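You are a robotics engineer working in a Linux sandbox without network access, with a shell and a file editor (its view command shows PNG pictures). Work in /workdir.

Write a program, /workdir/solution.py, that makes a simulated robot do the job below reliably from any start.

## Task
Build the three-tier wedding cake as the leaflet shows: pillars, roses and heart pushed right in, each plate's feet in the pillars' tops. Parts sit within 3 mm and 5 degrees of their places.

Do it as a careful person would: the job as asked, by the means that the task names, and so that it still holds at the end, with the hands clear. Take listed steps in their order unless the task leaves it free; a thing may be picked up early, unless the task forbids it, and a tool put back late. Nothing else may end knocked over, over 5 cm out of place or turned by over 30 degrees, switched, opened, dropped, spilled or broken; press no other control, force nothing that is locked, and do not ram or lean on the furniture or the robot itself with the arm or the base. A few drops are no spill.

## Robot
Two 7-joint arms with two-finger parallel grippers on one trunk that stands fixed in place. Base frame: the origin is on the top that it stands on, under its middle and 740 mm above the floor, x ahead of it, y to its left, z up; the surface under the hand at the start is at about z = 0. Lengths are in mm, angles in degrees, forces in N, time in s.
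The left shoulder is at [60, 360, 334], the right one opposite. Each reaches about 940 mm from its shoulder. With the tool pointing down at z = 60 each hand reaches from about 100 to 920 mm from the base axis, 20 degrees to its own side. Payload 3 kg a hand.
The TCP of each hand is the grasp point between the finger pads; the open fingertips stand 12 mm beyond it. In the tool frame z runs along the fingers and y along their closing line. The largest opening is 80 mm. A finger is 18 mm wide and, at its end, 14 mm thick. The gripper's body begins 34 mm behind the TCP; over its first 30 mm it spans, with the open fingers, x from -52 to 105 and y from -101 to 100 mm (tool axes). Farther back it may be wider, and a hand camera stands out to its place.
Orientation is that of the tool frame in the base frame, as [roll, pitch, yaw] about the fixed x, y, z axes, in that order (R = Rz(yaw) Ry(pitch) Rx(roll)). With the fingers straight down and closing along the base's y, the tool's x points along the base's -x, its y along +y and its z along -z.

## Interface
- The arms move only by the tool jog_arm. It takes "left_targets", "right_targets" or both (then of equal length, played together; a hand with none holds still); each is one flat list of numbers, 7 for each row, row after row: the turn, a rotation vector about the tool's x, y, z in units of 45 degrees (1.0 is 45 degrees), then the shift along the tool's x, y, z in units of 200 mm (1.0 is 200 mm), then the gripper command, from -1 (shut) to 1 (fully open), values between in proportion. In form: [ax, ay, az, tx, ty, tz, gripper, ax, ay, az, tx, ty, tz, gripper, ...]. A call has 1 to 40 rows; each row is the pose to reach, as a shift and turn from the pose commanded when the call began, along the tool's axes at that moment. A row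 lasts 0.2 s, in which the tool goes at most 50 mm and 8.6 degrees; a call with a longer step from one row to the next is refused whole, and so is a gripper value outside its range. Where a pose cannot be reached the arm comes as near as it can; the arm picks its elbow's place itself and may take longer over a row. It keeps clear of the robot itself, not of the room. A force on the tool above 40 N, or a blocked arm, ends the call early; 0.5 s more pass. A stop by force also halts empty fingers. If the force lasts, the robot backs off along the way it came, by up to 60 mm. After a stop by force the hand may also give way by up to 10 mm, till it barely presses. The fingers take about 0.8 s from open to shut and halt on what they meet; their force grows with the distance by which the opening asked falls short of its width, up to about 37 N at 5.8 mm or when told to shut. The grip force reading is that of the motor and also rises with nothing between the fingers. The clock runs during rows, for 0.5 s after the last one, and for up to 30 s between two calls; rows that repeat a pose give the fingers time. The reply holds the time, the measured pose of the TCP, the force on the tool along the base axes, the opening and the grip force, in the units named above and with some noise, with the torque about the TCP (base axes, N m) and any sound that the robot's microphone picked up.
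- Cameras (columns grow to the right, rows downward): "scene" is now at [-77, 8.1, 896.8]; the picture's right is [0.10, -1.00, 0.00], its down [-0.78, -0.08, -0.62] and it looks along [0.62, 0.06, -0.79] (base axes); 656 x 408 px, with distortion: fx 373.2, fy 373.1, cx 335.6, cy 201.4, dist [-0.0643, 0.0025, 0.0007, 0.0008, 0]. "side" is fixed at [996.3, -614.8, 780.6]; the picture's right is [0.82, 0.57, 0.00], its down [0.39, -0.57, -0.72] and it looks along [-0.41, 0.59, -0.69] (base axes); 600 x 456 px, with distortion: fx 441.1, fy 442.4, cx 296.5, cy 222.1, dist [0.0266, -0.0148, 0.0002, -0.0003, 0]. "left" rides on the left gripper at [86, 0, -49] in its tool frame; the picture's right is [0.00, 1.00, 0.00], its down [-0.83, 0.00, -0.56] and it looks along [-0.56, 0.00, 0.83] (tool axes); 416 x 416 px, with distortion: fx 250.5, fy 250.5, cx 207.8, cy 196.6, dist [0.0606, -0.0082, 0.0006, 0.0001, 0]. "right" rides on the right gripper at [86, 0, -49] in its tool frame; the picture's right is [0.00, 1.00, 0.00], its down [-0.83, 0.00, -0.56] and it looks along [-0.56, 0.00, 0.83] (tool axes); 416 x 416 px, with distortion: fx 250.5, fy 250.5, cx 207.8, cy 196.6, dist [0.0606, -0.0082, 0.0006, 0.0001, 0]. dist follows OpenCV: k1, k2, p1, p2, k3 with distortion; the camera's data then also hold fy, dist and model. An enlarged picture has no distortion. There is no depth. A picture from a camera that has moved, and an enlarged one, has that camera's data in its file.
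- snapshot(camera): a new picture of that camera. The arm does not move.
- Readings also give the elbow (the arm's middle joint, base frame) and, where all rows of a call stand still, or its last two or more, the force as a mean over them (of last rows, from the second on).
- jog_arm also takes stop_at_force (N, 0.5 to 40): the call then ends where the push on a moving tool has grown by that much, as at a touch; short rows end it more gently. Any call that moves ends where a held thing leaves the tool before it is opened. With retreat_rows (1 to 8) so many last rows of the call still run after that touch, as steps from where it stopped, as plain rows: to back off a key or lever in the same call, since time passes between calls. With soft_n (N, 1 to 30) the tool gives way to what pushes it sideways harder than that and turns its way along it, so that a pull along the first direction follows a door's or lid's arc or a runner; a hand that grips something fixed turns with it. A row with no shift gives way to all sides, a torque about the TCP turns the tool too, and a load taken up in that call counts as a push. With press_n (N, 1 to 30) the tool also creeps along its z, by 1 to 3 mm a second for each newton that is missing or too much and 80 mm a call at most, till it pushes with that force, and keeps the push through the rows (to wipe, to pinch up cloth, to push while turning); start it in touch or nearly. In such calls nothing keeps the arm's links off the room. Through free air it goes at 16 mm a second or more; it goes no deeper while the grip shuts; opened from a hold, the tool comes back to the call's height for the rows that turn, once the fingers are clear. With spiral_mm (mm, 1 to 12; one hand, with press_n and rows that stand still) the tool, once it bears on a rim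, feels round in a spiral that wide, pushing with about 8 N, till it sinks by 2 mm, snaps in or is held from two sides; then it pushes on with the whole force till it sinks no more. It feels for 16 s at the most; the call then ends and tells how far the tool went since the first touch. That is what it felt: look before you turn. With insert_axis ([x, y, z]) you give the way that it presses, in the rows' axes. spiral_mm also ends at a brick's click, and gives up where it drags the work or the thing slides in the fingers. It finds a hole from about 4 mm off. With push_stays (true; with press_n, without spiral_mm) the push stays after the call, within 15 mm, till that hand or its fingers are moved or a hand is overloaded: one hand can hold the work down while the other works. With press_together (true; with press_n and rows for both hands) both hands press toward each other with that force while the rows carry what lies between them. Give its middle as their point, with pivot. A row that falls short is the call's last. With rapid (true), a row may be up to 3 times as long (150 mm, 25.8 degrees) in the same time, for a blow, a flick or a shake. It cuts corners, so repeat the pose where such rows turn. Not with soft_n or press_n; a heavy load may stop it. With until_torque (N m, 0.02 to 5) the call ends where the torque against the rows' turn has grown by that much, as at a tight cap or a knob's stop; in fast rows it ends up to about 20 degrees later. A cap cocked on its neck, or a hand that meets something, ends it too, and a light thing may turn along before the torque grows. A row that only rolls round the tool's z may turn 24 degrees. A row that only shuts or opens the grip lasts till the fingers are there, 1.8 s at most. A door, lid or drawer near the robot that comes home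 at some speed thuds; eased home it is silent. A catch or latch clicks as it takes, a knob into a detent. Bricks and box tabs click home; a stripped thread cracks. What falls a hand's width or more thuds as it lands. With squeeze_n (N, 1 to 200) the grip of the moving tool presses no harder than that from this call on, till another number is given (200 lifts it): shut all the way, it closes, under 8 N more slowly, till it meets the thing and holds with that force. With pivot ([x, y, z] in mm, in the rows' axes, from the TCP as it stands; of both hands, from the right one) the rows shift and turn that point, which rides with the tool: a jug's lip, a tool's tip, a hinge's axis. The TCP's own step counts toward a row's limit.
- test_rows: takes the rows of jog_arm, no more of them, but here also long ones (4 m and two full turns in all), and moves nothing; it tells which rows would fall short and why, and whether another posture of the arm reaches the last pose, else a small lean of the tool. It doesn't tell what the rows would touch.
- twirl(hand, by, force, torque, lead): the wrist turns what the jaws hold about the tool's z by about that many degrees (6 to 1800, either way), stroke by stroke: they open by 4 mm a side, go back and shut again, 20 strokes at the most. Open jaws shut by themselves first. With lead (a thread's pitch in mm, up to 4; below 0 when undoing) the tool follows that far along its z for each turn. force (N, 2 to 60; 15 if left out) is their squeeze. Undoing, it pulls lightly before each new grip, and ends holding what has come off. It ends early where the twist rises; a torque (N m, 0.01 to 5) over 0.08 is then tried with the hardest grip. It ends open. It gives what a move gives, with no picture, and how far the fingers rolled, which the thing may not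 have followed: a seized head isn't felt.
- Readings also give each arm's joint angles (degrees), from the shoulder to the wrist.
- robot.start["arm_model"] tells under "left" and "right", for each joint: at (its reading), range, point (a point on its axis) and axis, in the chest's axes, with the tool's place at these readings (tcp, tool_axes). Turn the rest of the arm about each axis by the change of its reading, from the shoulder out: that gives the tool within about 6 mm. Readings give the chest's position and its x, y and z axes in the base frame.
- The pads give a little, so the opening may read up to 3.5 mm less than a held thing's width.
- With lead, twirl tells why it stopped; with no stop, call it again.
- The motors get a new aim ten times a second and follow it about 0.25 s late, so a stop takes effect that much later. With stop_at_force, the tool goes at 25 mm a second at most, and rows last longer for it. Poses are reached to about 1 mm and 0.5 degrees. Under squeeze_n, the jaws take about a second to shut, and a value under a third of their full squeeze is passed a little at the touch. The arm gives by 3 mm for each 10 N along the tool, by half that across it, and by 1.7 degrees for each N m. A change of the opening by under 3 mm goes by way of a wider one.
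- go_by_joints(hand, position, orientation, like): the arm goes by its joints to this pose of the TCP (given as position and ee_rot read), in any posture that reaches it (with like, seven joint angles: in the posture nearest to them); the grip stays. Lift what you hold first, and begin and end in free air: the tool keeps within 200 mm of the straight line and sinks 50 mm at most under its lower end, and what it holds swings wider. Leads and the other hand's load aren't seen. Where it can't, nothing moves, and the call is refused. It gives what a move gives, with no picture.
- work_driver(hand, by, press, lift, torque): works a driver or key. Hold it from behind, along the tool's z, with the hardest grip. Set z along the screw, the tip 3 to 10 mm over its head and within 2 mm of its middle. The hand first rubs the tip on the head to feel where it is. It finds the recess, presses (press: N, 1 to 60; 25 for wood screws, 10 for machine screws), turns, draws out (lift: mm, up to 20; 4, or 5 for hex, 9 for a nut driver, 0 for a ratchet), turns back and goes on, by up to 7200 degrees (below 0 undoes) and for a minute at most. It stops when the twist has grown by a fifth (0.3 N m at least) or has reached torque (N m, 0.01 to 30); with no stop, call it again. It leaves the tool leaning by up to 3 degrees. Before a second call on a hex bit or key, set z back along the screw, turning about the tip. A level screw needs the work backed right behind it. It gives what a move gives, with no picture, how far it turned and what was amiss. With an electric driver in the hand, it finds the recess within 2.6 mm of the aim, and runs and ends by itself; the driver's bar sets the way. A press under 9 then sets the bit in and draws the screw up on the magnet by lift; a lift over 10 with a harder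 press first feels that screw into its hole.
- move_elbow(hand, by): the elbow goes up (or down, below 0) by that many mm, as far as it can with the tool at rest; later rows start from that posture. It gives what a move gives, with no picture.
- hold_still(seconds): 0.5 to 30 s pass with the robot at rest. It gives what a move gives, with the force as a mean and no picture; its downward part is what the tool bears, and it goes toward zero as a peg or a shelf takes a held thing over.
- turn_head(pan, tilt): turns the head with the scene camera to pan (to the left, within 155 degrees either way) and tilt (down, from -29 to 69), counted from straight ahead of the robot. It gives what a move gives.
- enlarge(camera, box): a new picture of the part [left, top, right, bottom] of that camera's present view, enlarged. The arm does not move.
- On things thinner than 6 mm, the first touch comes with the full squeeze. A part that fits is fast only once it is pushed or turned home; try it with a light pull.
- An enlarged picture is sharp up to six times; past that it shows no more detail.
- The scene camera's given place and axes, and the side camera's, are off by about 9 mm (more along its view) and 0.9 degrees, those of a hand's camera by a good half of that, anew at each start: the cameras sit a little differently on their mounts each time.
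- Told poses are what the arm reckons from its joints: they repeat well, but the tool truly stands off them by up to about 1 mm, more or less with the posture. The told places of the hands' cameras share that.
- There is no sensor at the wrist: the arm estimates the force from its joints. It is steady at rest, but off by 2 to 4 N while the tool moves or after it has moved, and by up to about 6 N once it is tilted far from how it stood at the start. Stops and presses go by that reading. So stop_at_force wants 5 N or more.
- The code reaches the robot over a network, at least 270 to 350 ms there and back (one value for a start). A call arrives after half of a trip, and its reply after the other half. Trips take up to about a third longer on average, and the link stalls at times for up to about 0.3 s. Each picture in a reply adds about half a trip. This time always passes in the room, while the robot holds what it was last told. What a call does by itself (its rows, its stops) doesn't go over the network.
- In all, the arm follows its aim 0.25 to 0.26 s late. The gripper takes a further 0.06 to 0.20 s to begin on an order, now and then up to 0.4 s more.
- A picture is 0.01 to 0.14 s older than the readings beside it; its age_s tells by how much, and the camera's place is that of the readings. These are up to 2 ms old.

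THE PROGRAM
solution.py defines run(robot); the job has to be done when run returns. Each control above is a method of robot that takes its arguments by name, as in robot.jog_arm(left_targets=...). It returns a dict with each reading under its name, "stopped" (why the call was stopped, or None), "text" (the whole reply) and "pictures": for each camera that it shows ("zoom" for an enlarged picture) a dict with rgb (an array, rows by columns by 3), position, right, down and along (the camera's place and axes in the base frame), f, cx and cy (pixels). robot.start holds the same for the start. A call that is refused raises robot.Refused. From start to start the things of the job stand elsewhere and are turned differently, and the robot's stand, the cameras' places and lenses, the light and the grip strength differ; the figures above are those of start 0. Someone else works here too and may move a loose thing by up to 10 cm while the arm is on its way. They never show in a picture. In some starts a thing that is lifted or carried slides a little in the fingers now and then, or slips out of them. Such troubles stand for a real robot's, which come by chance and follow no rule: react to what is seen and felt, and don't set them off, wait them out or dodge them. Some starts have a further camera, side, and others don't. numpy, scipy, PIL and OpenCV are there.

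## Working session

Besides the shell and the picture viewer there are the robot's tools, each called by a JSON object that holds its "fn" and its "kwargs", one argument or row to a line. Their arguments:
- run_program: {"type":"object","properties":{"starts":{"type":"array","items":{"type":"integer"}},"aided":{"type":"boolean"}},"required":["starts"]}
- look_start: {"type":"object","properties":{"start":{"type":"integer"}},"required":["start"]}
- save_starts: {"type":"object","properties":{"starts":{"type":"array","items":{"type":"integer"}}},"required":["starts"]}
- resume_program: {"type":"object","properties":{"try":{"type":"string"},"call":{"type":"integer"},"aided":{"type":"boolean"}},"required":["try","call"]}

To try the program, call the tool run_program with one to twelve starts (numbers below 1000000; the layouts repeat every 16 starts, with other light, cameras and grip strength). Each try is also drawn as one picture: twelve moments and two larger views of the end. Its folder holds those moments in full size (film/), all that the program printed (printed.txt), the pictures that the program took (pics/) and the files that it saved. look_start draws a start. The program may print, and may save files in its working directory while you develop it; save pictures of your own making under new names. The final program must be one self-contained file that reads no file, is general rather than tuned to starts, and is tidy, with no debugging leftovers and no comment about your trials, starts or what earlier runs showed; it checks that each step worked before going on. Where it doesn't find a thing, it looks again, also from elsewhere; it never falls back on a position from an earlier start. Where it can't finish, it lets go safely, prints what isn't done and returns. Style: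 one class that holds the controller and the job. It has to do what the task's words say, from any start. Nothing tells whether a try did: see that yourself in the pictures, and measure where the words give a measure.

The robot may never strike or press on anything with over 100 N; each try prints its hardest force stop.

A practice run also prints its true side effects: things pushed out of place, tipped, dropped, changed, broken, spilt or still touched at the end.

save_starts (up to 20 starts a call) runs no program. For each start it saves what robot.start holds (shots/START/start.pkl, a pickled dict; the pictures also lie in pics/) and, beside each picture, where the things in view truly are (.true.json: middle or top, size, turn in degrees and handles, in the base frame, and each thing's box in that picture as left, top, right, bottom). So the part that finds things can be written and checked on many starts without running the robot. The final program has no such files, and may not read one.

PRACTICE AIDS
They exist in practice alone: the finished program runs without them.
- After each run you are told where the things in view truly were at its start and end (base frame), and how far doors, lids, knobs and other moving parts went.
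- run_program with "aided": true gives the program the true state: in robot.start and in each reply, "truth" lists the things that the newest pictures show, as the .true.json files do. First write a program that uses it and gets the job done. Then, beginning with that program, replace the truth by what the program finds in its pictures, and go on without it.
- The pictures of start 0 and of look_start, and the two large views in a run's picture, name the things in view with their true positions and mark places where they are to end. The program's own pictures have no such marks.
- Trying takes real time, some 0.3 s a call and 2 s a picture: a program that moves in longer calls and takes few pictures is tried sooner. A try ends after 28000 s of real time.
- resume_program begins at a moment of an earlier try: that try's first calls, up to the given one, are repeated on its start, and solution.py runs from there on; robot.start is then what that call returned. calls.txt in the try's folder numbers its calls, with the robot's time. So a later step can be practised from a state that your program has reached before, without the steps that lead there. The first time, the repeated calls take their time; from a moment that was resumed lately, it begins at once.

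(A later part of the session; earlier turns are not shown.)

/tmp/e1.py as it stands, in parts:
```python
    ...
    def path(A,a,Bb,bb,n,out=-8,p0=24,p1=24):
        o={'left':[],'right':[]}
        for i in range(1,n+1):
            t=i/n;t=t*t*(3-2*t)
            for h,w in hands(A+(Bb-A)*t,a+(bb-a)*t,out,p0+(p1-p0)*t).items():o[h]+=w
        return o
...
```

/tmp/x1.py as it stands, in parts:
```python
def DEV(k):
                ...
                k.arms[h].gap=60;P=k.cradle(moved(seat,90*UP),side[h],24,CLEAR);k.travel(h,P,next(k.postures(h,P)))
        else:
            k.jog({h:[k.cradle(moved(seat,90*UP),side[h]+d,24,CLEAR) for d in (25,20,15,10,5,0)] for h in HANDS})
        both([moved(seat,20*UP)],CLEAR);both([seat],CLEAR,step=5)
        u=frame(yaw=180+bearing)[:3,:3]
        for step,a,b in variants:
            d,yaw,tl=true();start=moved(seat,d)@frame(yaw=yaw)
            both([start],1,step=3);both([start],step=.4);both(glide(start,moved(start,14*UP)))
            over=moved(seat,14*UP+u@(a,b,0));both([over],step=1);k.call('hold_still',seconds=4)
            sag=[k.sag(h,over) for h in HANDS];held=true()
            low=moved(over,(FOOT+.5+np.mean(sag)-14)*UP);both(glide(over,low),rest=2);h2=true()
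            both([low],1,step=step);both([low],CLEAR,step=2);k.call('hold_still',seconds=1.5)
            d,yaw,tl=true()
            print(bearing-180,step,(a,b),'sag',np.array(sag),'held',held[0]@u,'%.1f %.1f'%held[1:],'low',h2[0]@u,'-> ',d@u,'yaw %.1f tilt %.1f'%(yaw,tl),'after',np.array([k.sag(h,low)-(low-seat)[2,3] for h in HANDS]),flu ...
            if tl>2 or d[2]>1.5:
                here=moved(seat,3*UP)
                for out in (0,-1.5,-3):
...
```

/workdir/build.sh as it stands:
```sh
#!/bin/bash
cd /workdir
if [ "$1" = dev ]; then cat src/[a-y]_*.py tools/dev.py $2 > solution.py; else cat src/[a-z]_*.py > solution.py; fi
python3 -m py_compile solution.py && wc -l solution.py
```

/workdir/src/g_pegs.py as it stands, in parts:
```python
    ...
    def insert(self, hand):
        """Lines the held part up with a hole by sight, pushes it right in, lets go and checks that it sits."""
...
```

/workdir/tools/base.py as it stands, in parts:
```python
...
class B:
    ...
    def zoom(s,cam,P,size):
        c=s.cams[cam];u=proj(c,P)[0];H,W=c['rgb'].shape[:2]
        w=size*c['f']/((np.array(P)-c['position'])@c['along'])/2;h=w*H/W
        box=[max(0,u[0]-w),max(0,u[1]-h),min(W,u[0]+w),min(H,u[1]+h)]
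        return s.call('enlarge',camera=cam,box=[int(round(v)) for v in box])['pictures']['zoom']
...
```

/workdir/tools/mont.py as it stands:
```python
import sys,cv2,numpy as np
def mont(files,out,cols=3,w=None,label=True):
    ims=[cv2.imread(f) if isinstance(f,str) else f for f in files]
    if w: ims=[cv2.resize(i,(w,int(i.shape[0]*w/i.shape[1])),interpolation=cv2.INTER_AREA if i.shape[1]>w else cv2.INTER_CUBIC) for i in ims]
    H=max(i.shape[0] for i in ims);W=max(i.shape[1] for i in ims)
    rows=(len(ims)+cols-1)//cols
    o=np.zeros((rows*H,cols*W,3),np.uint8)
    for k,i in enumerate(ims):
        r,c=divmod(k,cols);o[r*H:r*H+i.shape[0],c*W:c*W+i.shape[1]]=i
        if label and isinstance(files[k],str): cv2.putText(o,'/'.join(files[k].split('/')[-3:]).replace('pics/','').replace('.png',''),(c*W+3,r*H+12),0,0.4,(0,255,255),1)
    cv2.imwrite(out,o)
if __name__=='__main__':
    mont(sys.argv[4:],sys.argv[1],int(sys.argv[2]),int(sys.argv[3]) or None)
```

{"fn": "resume_program", "kwargs": {
  "try": "016_start0",
  "call": 237,
  "aided": true
}}

```text
start 0: the program ran to its end; ended at 916 s after 213 calls; force stops 0; side effects: none; picture: runs/017_start0/film.png
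truly, at the start (base frame, mm): middle cake tier middle [502.0, 390.0, 62.0], turned 110.0 degrees; top cake tier middle [517.0, -131.0, 57.0], turned 102.0 degrees; heart topper middle [696.0, 487.0, 60.0], turned 92.0 degrees; tall white pillar middle [733.0, -332.0, 13.0], turned -105.0 degrees; short gold pillar middle [807.0, -311.0, 37.0], turned -36.0 degrees; sugar rose middle [701.0, 295.0, 47.0], turned 92.0 degrees; tall white pillar middle [722.0, -202.0, 56.0], turned 82.0 degrees; short gold pillar middle [782.0, -211.0, 53.0], turned 82.0 degrees; sugar rose middle [699.0, 359.0, 47.0], turned 92.0 degrees; tall white pillar middle [731.0, -140.0, 56.0], turned 82.0 degrees; short gold pillar middle [790.0, -148.0, 53.0], turned 82.0 degrees; sugar rose middle [697.0, 423.0, 47.0], turned 92.0 degrees; narrow wooden riser middle [517.0, -131.0, 18.0], turned 102.0 degrees; wedding cake leaflet middle [293.0, -147.0, 133.0], turned 86.0 degrees; bottom cake tier middle [615.0, 100.0, 44.0], turned 90.0 degrees; pillar block middle [752.0, -207.0, 22.0], turned 82.0 degrees
truly, at the end (base frame, mm): middle cake tier middle [616.0, 101.0, 174.0], turned 90.0 degrees; top cake tier middle [517.0, -131.0, 57.0], turned 102.0 degrees; heart topper middle [696.0, 487.0, 60.0], turned 92.0 degrees; tall white pillar middle [567.0, 100.0, 100.0], turned 29.0 degrees; short gold pillar middle [807.0, -311.0, 37.0], turned -36.0 degrees; sugar rose middle [693.0, 100.0, 91.0], turned 91.0 degrees; tall white pillar middle [639.0, 142.0, 100.0], turned 112.0 degrees; short gold pillar middle [782.0, -211.0, 53.0], turned 82.0 degrees; sugar rose middle [575.0, 32.0, 91.0], turned 61.0 degrees; tall white pillar middle [639.0, 59.0, 100.0], turned 114.0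 degrees; short gold pillar middle [790.0, -148.0, 53.0], turned 82.0 degrees; sugar rose middle [575.0, 168.0, 91.0], turned 87.0 degrees; bottom cake tier middle [615.0, 100.0, 44.0], turned 90.0 degrees; narrow wooden riser middle [517.0, -131.0, 18.0], turned 102.0 degrees; flower block middle [699.0, 391.0, 22.0], turned 92.0 degrees; wedding cake leaflet middle [293.0, -147.0, 133.0], turned 86.0 degrees
60 1.2 (-1, 0) sag [1. 1.] held [ 0.46 -0.41 13.  ] 0.0 1.0 low [-0.41 -0.91  8.  ] ->  [-0.91 -0.05  0.  ] yaw 0.0 tilt 0.0 after [-0.5 -0.5]
60 0.25 (-1, 0) sag [0. 1.] held [-0.91 -0.05 13.  ] 0.0 1.0 low [-0.41 -0.91  7.  ] ->  [-0.91 -0.05  0.  ] yaw 0.0 tilt 0.0 after [0. 0.]
60 0.25 (0, 0) sag [0. 2.] held [ 0.46 -0.41 13.  ] 0.0 1.0 low [ 0.46 -0.41  8.  ] ->  [-1.41  0.82  0.  ] yaw 0.0 tilt 0.0 after [-0.5 -0.5]
60 0.25 (-2, 0) sag [0. 0.] held [-0.91 -0.05 13.  ] 0.0 0.0 low [-0.91 -0.05  7.  ] ->  [-0.04  0.45  0.  ] yaw 0.0 tilt 0.0 after [-0.5 -0.5]
60 0.25 (1.5, 0) sag [0. 0.] held [ 1.82 -0.78 14.  ] 0.0 0.0 low [ 1.82 -0.78  8.  ] ->  [1.32 0.09 0.  ] yaw 0.0 tilt 0.0 after [-0.5 -0.5]
60 0.25 (0, 1.5) sag [1. 0.] held [ 1.69  1.45 13.  ] 0.0 1.0 low [1.69 1.45 8.  ] ->  [1.32 0.09 0.  ] yaw 0.0 tilt 0.0 after [0. 0.]
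60 0.25 (3, 0) sag [1. 0.] held [ 4.92 -0.15 14.  ] 0.0 0.0 low [5.79 0.35 8.  ] ->  [1.32 0.09 0.  ] yaw 0.0 tilt 0.0 after [0. 0.]
30 0.25 (0, 0) sag [ 0. -1.] held [ 2.83 -0.26 14.  ] 1.0 1.0 low [3.33 0.6  7.  ] ->  [1.1  0.74 0.  ] yaw 0.0 tilt 0.0 after [ 0. -1.]
30 0.25 (-1.5, 0) sag [0. 0.] held [-0.26  0.37 14.  ] 1.0 1.0 low [ 0.6  -0.13  8.  ] ->  [ 0.6  -0.13  0.  ] yaw 0.0 tilt 0.0 after [ 0.5 -0.5]
30 0.25 (0, 1.5) sag [0. 0.] held [ 2.1   2.47 14.  ] 0.0 1.0 low [1.6 1.6 8. ] ->  [1.1  0.74 0.  ] yaw 0.0 tilt 0.0 after [ 0.5 -0.5]
30 0.25 (0, -2.5) sag [1. 0.] held [ 1.83 -2.   14.  ] 0.0 1.0 low [ 1.83 -2.    8.  ] ->  [ 0.6  -0.13  0.  ] yaw 0.0 tilt 0.0 after [0. 0.]
30 0.25 (2.5, 0) sag [0. 0.] held [ 2.47  1.1  14.  ] 0.0 1.0 low [3.33 0.6  8.  ] ->  [1.1  0.74 0.  ] yaw 0.0 tilt 0.0 after [-0.5 -0.5]
```

```bash
cd /workdir && python3 - <<'E'
s=open('/tmp/x1.py').read()
import re
i=s.index('((240,');j=s.index('):\n',i)
s=s[:i]+'((240,[(1.2,-2.5,0),(.25,-2.5,0),(1.2,-3.5,0),(.25,-3.5,0),(.25,-5,0),(.25,0,4),(.25,5,0)]),(210,[(1.2,-4,0),(.25,-4,0),(.25,0,-4.5)]))'+s[j+1:]
s=s.replace('seconds=4','seconds=8')
open('/tmp/x1.py','w').write(s)
E
./build.sh dev "/tmp/resume.py /tmp/x1.py"
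```

```text
1596 solution.py
```

{"fn": "resume_program", "kwargs": {
  "try": "016_start0",
  "call": 237,
  "aided": true
}}

```text
start 0: the program ran to its end; ended at 897 s after 193 calls; force stops 0; side effects: none; picture: runs/018_start0/film.png
truly, at the start (base frame, mm): middle cake tier middle [502.0, 390.0, 62.0], turned 110.0 degrees; top cake tier middle [517.0, -131.0, 57.0], turned 102.0 degrees; heart topper middle [696.0, 487.0, 60.0], turned 92.0 degrees; tall white pillar middle [733.0, -332.0, 13.0], turned -105.0 degrees; short gold pillar middle [807.0, -311.0, 37.0], turned -36.0 degrees; sugar rose middle [701.0, 295.0, 47.0], turned 92.0 degrees; tall white pillar middle [722.0, -202.0, 56.0], turned 82.0 degrees; short gold pillar middle [782.0, -211.0, 53.0], turned 82.0 degrees; sugar rose middle [699.0, 359.0, 47.0], turned 92.0 degrees; tall white pillar middle [731.0, -140.0, 56.0], turned 82.0 degrees; short gold pillar middle [790.0, -148.0, 53.0], turned 82.0 degrees; sugar rose middle [697.0, 423.0, 47.0], turned 92.0 degrees; narrow wooden riser middle [517.0, -131.0, 18.0], turned 102.0 degrees; wedding cake leaflet middle [293.0, -147.0, 133.0], turned 86.0 degrees; bottom cake tier middle [615.0, 100.0, 44.0], turned 90.0 degrees; pillar block middle [752.0, -207.0, 22.0], turned 82.0 degrees
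truly, at the end (base frame, mm): middle cake tier middle [616.0, 100.0, 174.0], turned 90.0 degrees; top cake tier middle [517.0, -131.0, 57.0], turned 102.0 degrees; heart topper middle [696.0, 487.0, 60.0], turned 92.0 degrees; tall white pillar middle [567.0, 100.0, 100.0], turned 24.0 degrees; short gold pillar middle [807.0, -311.0, 37.0], turned -36.0 degrees; sugar rose middle [694.0, 100.0, 91.0], turned 92.0 degrees; tall white pillar middle [639.0, 142.0, 100.0], turned 109.0 degrees; short gold pillar middle [782.0, -211.0, 53.0], turned 82.0 degrees; sugar rose middle [576.0, 32.0, 91.0], turned 62.0 degrees; tall white pillar middle [639.0, 58.0, 100.0], turned 117.0 degrees; short gold pillar middle [790.0, -148.0, 53.0], turned 82.0 degrees; sugar rose middle [576.0, 168.0, 91.0], turned 87.0 degrees; bottom cake tier middle [615.0, 100.0, 44.0], turned 90.0 degrees; narrow wooden riser middle [517.0, -131.0, 18.0], turned 102.0 degrees; flower block middle [699.0, 391.0, 22.0], turned 92.0 degrees; wedding cake leaflet middle [293.0, -147.0, 133.0], turned 86.0 degrees
60 1.2 (-2.5, 0) sag [1. 0.] held [-1.78 -0.55 13.  ] 0.0 0.0 low [-1.78 -0.55  7.  ] ->  [-1.41  0.82  0.  ] yaw 0.0 tilt 0.0 after [0. 0.]
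60 0.25 (-2.5, 0) sag [-1.  1.] held [-1.78 -0.55 14.  ] 0.0 1.0 low [-1.78 -0.55  7.  ] ->  [-1.41  0.82  0.  ] yaw 0.0 tilt 0.0 after [-0.5 -0.5]
60 1.2 (-3.5, 0) sag [2. 2.] held [-3.14 -0.18 12.  ] 0.0 0.0 low [-3.14 -0.18  9.  ] ->  [-0.04  0.45  0.  ] yaw 0.0 tilt 0.0 after [ 0.5 -0.5]
60 0.25 (-3.5, 0) sag [-1.  1.] held [-3.14 -0.18 14.  ] 0.0 0.0 low [-3.14 -0.18  8.  ] ->  [-1.41  0.82  0.  ] yaw 0.0 tilt 0.0 after [-0.5 -0.5]
60 0.25 (-5, 0) sag [1. 1.] held [-4.51  0.18 13.  ] 0.0 0.0 low [-4.51  0.18  9.  ] ->  [-1.41  0.82  0.  ] yaw 0.0 tilt 0.0 after [-0.5 -0.5]
60 0.25 (0, 4) sag [1. 1.] held [ 0.19  4.05 13.  ] -1.0 0.0 low [0.69 3.18 8.  ] ->  [0.82 0.95 0.  ] yaw 0.0 tilt 0.0 after [-0.5 -0.5]
60 0.25 (5, 0) sag [0. 0.] held [ 4.92 -0.15 14.  ] 0.0 0.0 low [ 5.42 -1.01  7.  ] ->  [ 4.92 -0.15  7.  ] yaw 0.0 tilt 0.0 after [-7.5 -7.5]
    pinch 0 [ 0.46 -0.41  0.  ] yaw -1.0 tilt 0.0
30 1.2 (-4, 0) sag [1. 0.] held [-1.63  0.   13.  ] 0.0 1.0 low [-1.63  0.    7.  ] ->  [-1.13  0.87  0.  ] yaw 0.0 tilt 0.0 after [ 0. -1.]
30 0.25 (-4, 0) sag [1. 0.] held [-3.86  0.14 13.  ] -1.0 1.0 low [-3.86  0.14  8.  ] ->  [-1.63  0.    0.  ] yaw 0.0 tilt 0.0 after [0. 0.]
30 0.25 (0, -4.5) sag [1. 1.] held [ 0.33 -4.59 13.  ] -1.0 0.0 low [ 0.33 -4.59  8.  ] ->  [ 0.33 -4.59  7.  ] yaw 0.0 tilt 0.0 after [-7.5 -7.5]
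    pinch 0 [ 0.33 -4.59  7.  ] yaw -1.0 tilt 0.0
    pinch -1.5 [ 0.6  -0.13  0.  ] yaw 0.0 tilt 0.0
```

```bash
cd /workdir && ls runs/016_start1/film; python3 - <<'E'
import sys,glob,cv2
sys.path.insert(0,'tools')
from mont import mont
F=sorted(glob.glob('runs/016_start1/pics/*zoom.png'))
ims=[cv2.imread(F[i])[::-1,::-1].copy() for i in (90,91,84,85)]
ims=[cv2.resize(ims[0][200:416,60:360],None,fx=2.5,fy=2.5,interpolation=cv2.INTER_CUBIC),cv2.resize(ims[1][200:416,60:360],None,fx=2.5,fy=2.5,interpolation=cv2.INTER_CUBIC)]+[cv2.resize(i[60:276,60:360],None,fx=2.5,fy=2.5,interpolation=cv2.INTER_CUBIC) for i in ims[2:]]
mont(ims,'/tmp/m.png',2)
E
grep 'fit.*insert tall\|ADD tall.*placed' runs/016_start1/trace.txt | cut -c1-140
```

```text
00_0s.png
01_34s.png
02_65s.png
03_93s.png
04_127s.png
05_160s.png
06_202s.png
07_258s.png
08_328s.png
09_410s.png
10_514s.png
11_612s.png
277/367 #140  fit 42 insert tall pillar [60, 61] q 0.36 [638.5  92.2  51.6] t0.2 y30.3 d [ 0.1 -0.1 -0.4] a0.2
277/367 #140 ADD tall pillar [638.7  92.1  52. ] t0.0 y30.3 placed
312/415 #161  fit 47 insert tall pillar [68, 69] q 0.37 [638.3   9.5  51.6] t0.5 y15.3 d [ 0.1  0.6 -0.4] a0.5
312/415 #161 ADD tall pillar [639.1   9.   52. ] t0.0 y15.3 placed
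347/454 #182  fit 52 insert tall pillar [76, 77] q 0.31 [566.6  50.1  51.4] t0.3 y30.3 d [ 0.2  0.1 -0.6] a0.3
347/454 #182 ADD tall pillar [566.9  50.1  52. ] t0.0 y30.3 placed
```

View /tmp/m.png

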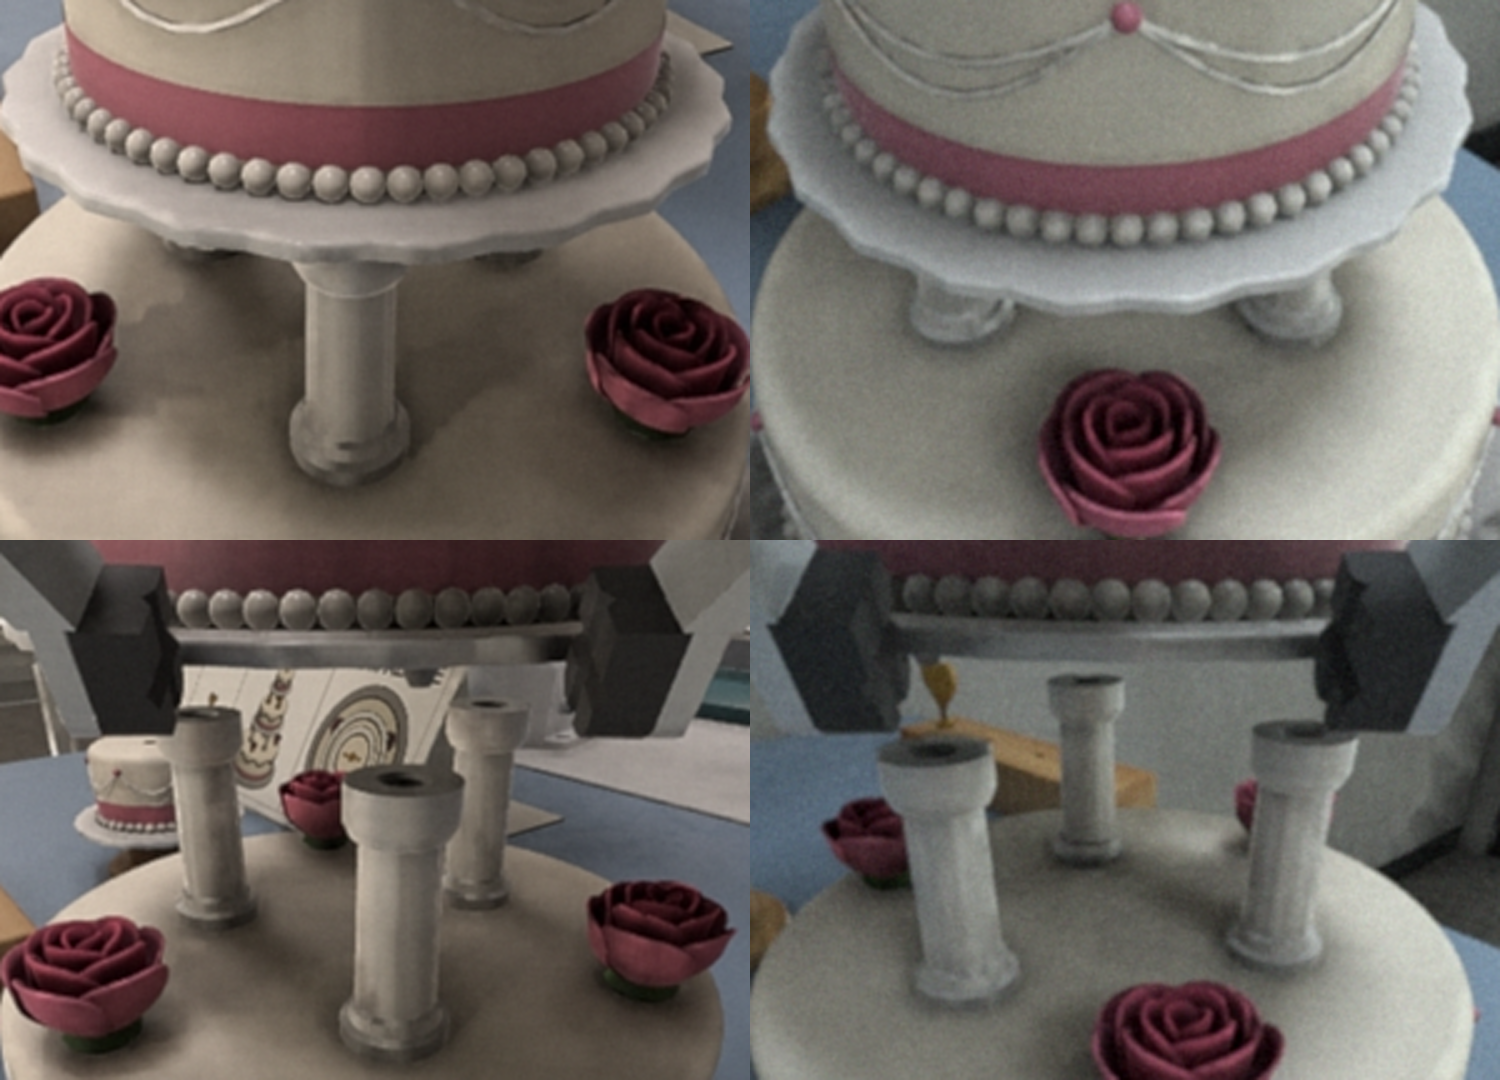

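```bash
cd /workdir && tail -1 runs/018_start0/trace.txt; grep -v '  \. \|photo\|park\|offset\|eyes' runs/016_start0/trace.txt | awk '/ADD leaflet/{f=1} f' | grep -v 'rose\|refit\|take_stock' | cut -c1-135 | head -90
```

```text
897/916 #193 END MB 145 cpu 2.91
76/86 #35 ADD leaflet [ 293.3 -145.4    0. ] t0.0 y-4.0 
76/87 #36 ADD top tier [ 518.9 -130.7   85. ] t0.0 y180.0 
76/89 #37 ADD pillar block [ 752.6 -207.6   22. ] t0.0 y81.9 
76/91 #38 ADD short pillar [ 791.6 -149.1   16. ] t0.0 y0.0 
76/92 #39 ADD short pillar [ 782.6 -211.6   16. ] t0.0 y0.0 
76/93 #40 ADD short pillar [ 807.8 -312.1   -0. ] t0.0 y0.0 
76/98 #41 ADD tall pillar [ 779.8 -346.5   14.1] t91.6 y163.9 
76/100 #42 ADD tall pillar [ 723.3 -203.3    8. ] t0.0 y0.0 
76/101 #43 ADD tall pillar [ 732.5 -140.8    8. ] t0.0 y0.0 
89/107 #46 ADD middle tier [501.7 390.2  95. ] t0.0 y180.0 
89/109 #47 ADD flower block [698.8 390.   22. ] t0.0 y91.6 
89/116 #51 ADD heart [696.9 486.1  22. ] t0.0 y91.6 
102/126 #55  fit 17 study pillar block [30, 31] q 0.90 [ 752.3 -206.5   22. ] t0.0 y81.8 d [-0.3  1.   0. ] a0.1
102/126 #55  fit 18 study short pillar [30, 31] q 0.56 [ 782.5 -211.1   16. ] t0.0 y0.0 d [-0.1  0.4  0. ] a0.0
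102/126 #55  fit 19 study tall pillar [30, 31] q 0.68 [ 779.5 -346.    13.8] t91.3 y163.9 d [-0.3  0.5 -0.3] a2.5
102/127 #55  fit 20 study short pillar [30, 31] q 0.58 [ 807.8 -311.5   -0.1] t0.0 y0.0 d [-0.1  0.6 -0.1] a0.0
102/127 #55  fit 21 study short pillar [30, 31] q 0.59 [ 808.7 -311.3    0.1] t0.9 y0.2 d [0.9 0.2 0.2] a0.9
102/127 #55  fit 22 study short pillar [30, 31] q 0.58 [ 807.8 -311.5   -0.1] t0.0 y0.0 d [ 0.1  0.1 -0.1] a0.0
102/127 #55  fit 23 study short pillar [30, 31] q 0.59 [ 808.7 -311.3    0. ] t0.9 y0.6 d [0.9 0.2 0.2] a1.1
102/127 #55  fit 24 study short pillar [30, 31] q 0.58 [ 807.8 -311.5   -0.1] t0.0 y0.0 d [-0.4  0.  -0.1] a0.0
102/127 #55  fit 25 study short pillar [30, 31] q 0.59 [ 808.6 -311.3    0.1] t0.9 y2.0 d [0.8 0.2 0.2] a2.1
102/127 #55  fit 26 study short pillar [30, 31] q 0.54 [ 807.  -311.8    1.8] t0.0 y0.0 d [  4.3   8.1 -14.2] a0.0
102/127 #55  fit 27 study short pillar [30, 31] q 0.59 [ 808.7 -311.3    0.1] t0.9 y1.1 d [ 1.7  0.5 -1.7] a1.4
102/127 #55  fit 28 study short pillar [30, 31] q 0.56 [ 807.3 -311.8    1.3] t0.0 y0.0 d [ 10.8  -2.3 -14.7] a0.0
102/127 #55  fit 29 study short pillar [30, 31] q 0.59 [ 808.6 -311.3   -0. ] t0.8 y-2.5 d [ 1.2  0.5 -1.4] a2.7
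102/128 #55  fit 30 study short pillar [30, 31] q 0.12 [ 782.6 -297.4   23.2] t97.6 y-21.1 d [-2.1 -0.2  9.7] a9.2
102/128 #55 ADD short pillar [ 807.8 -311.5   -0.1] t0.0 y0.0 
109/137 #59  fit 31 study pillar block [32, 33] q 0.64 [ 751.3 -206.8   22. ] t0.0 y82.1 d [-0.9 -0.2  0. ] a0.3
109/137 #59  fit 32 study short pillar [32, 33] q 0.45 [ 808.  -312.1   -0.1] t0.0 y0.0 d [ 0.2 -0.5  0. ] a0.0
109/138 #59  fit 33 study tall pillar [32, 33] q 0.72 [ 779.5 -346.4   13.7] t90.6 y163.8 d [-0.  -0.4 -0.1] a5.4
109/138 #59  fit 34 study tall pillar [32, 33] q 0.72 [ 779.6 -346.6   13.8] t90.9 y163.7 d [-0.5  0.1  0.3] a9.7
109/138 #59  fit 35 study tall pillar [32, 33] q 0.72 [ 779.5 -346.6   13.8] t90.8 y163.8 d [-0.  -0.2  0.3] a6.3
109/138 #59  fit 36 study tall pillar [32, 33] q 0.23 [ 653.7 -308.    13. ] t90.3 y-17.9 d [ 0.2  1.9 -0.5] a5.6
109/138 #59  fit 37 study tall pillar [32, 33] q 0.24 [ 653.6 -308.4   11.3] t88.6 y-17.5 d [-0.6 -0.1 -2.2] a4.0
109/138 #59  fit 38 study tall pillar [32, 33] q 0.18 [ 685.3 -319.4   28.2] t101.5 y-19.0 d [ 0.4  6.3 14.7] a19.8
109/138 #59 ADD tall pillar [ 779.5 -346.6   13.8] t90.8 y163.8 
129/165 #67 WORK left [694.4  99.6 110.6] t180.0 y119.8 room 9.30
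167/218 #88 WORK left [575.7  31.5 110.6] t180.0 y119.8 room 9.30
203/269 #109 WORK left [576.1 168.3 110.6] t180.0 y104.8 room 9.30
221/300 #122 TAKE right tall pillar [ 723.3 -203.3    8. ] t0.0 y0.0 (0, 3.6, 17.5) slope 0.00 room 8.88
239/321 #130 WORK right [639.5 141.3 128.6] t180.0 y-135.2 room 10
247/336 #135  fit 56 gauge tall pillar [60, 61] q 0.38 [638.8 140.5 112.6] t0.5 y28.7 d [ 0.   0.1 -0.1] a1.1
250/341 #138  fit 57 gauge tall pillar [62, 63] q 0.34 [639.2 141.2  96.4] t0.0 y28.9 d [-0.2  0.1  0.2] a0.3
259/353 #143  fit 58 insert tall pillar [64, 65] q 0.44 [638.7 141.9  51.8] t0.4 y29.8 d [-0.2  0.4 -0.2] a0.4
259/353 #143 ADD tall pillar [639.5 141.3  52. ] t0.0 y29.8 placed
259/353 #143 TAKE right tall pillar [ 732.5 -140.8    8. ] t0.0 y0.0 (0, 3.6, 17.5) slope 0.00 room 10
275/370 #151 WORK right [639.3  58.2 128.6] t180.0 y-150.2 room 10
280/380 #155  fit 61 gauge tall pillar [68, 69] q 0.44 [639.4  57.  111.6] t0.9 y15.4 d [ 0.3 -0.3 -0.9] a1.0
282/385 #158  fit 62 gauge tall pillar [70, 71] q 0.33 [638.3  58.1  97. ] t0.7 y16.0 d [-0.2  0.2  0. ] a0.4
291/397 #163  fit 63 insert tall pillar [72, 73] q 0.49 [639.8  59.   51.7] t0.4 y14.8 d [ 0.7  0.6 -0.3] a0.4
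291/397 #163 ADD tall pillar [639.3  58.2  52. ] t0.0 y14.8 placed
291/397 #163 TAKE right tall pillar [ 779.5 -346.6   13.8] t90.8 y163.8 None slope 15.02 room 10
309/414 #171 SET DOWN right
322/429 #176 ADD tall pillar [ 539.6 -268.9   13.5] t91.0 y-102.0 
322/429 #176 SETBACK the tall pillar had to be laid out anew
322/429 #176 RECOVER
328/438 #180  fit 66 study tall pillar [76, 77] q 0.85 [ 539.8 -269.7   16.1] t92.3 y-102.5 d [ 0.2 -0.8  2.6] a6.2
328/438 #180  fit 67 study tall pillar [76, 77] q 0.85 [ 539.8 -269.7   16. ] t92.3 y-102.4 d [ 0.7 -0.4  2.5] a6.2
328/438 #180  fit 68 study tall pillar [76, 77] q 0.85 [ 539.8 -269.7   16.1] t92.3 y-102.5 d [-0.  -0.5  2.6] a6.0
328/438 #180  fit 69 study tall pillar [76, 77] q 0.33 [ 511.  -398.1    8.5] t85.9 y77.1 d [-2.3  1.1 -5. ] a6.3
328/438 #180  fit 70 study tall pillar [76, 77] q 0.34 [ 511.1 -398.1    8.6] t86.0 y77.2 d [ 0.3 -0.9 -4.9] a5.7
328/438 #180 ADD tall pillar [ 539.8 -269.7   16. ] t92.3 y-102.4 
328/438 #180 TAKE right tall pillar [ 539.8 -269.7   16. ] t92.3 y-102.4 (62, 8, 17.5) slope 30.27 room 10
345/454 #188 WORK right [562.4 105.  128.8] t118.0 y-45.2 room 8.18
363/477 #195  fit 73 gauge tall pillar [80, 81] q 0.39 [568.2  99.9 111.6] t0.6 y45.8 d [ 0.9 -0.1 -1.5] a1.2
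366/481 #198  fit 74 gauge tall pillar [82, 83] q 0.39 [567.8 100.3  97. ] t0.3 y47.0 d [ 0.4  0.4 -0. ] a1.2
375/493 #203  fit 75 insert tall pillar [84, 85] q 0.32 [567.2 100.2  51.7] t0.3 y44.8 d [-0.2  0.2 -0.3] a0.3
375/493 #203 ADD tall pillar [567.4 100.   52. ] t0.0 y44.8 placed
388/505 #207  measure right [502.  389.5  95. ] t0.0 y-160.2
401/521 #211  measure left [502.  389.5  95. ] t0.0 y-159.8
401/521 #211  located [502.  389.5  95. ] t0.0 y-160.0
431/566 #222  sag left 2.00
431/568 #223  sag right 2.00
443/589 #226  sag left 4.00
443/590 #227  sag right 2.00
453/605 #230 ADD middle tier [615.4  99.8 207. ] t0.0 y179.8 
461/616 #233  measure right [616.5  99.8 207. ] t0.0 y179.4
472/630 #237  measure left [616.4  99.6 207. ] t0.0 y179.7
472/630 #237  located [616.5  99.7 207. ] t0.0 y179.6
472/631 #237 TAKE right short pillar [ 791.6 -149.1   16. ] t0.0 y0.0 (-15, 3.6, 17.5) slope 15.00 room 8.40
491/656 #245 WORK right [632.2 126.5 232.5] t165.0 y-120.4 room 10
498/671 #250  fit 79 gauge short pillar [98, 99] q 0.59 [632.8 127.1 231.1] t0.3 y15.0 d [ 0.1 -0.1 -0.6] a0.4
501/677 #253  fit 80 gauge short pillar [100, 101] q 0.60 [632.5 128.1 216. ] t0.6 y16.2 d [ 0.4  0.3 -0.1] a1.3
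510/691 #258  fit 81 insert short pillar [102, 103] q 0.68 [632.  128.1 178.7] t0.5 y14.6 d [-0.2  0.3 -0.3] a0.5
510/691 #258 ADD short pillar [632.7 127.3 179. ] t0.0 y14.6 placed
510/694 #258 TAKE right short pillar [ 782.5 -211.1   16. ] t0.0 y0.0 (0, 3.6, 17.5) slope 0.00 room 10
529/719 #266 WORK right [632.3  71.9 232.6] t180.0 y-120.4 room 10
534/733 #270  fit 84 gauge short pillar [106, 107] q 0.66 [632.7  72.1 232.4] t1.3 y28.8 d [ 0.6  0.7 -0.4] a1.6
537/740 #273  fit 85 gauge short pillar [108, 109] q 0.63 [632.   72.3 215.3] t0.5 y30.4 d [-0.1  0.  -0.2] a1.7
546/758 #278  fit 86 insert short pillar [110, 111] q 0.54 [632.6  72.2 178.8] t0.7 y29.6 d [ 0.9  0.5 -0.2] a0.7
```

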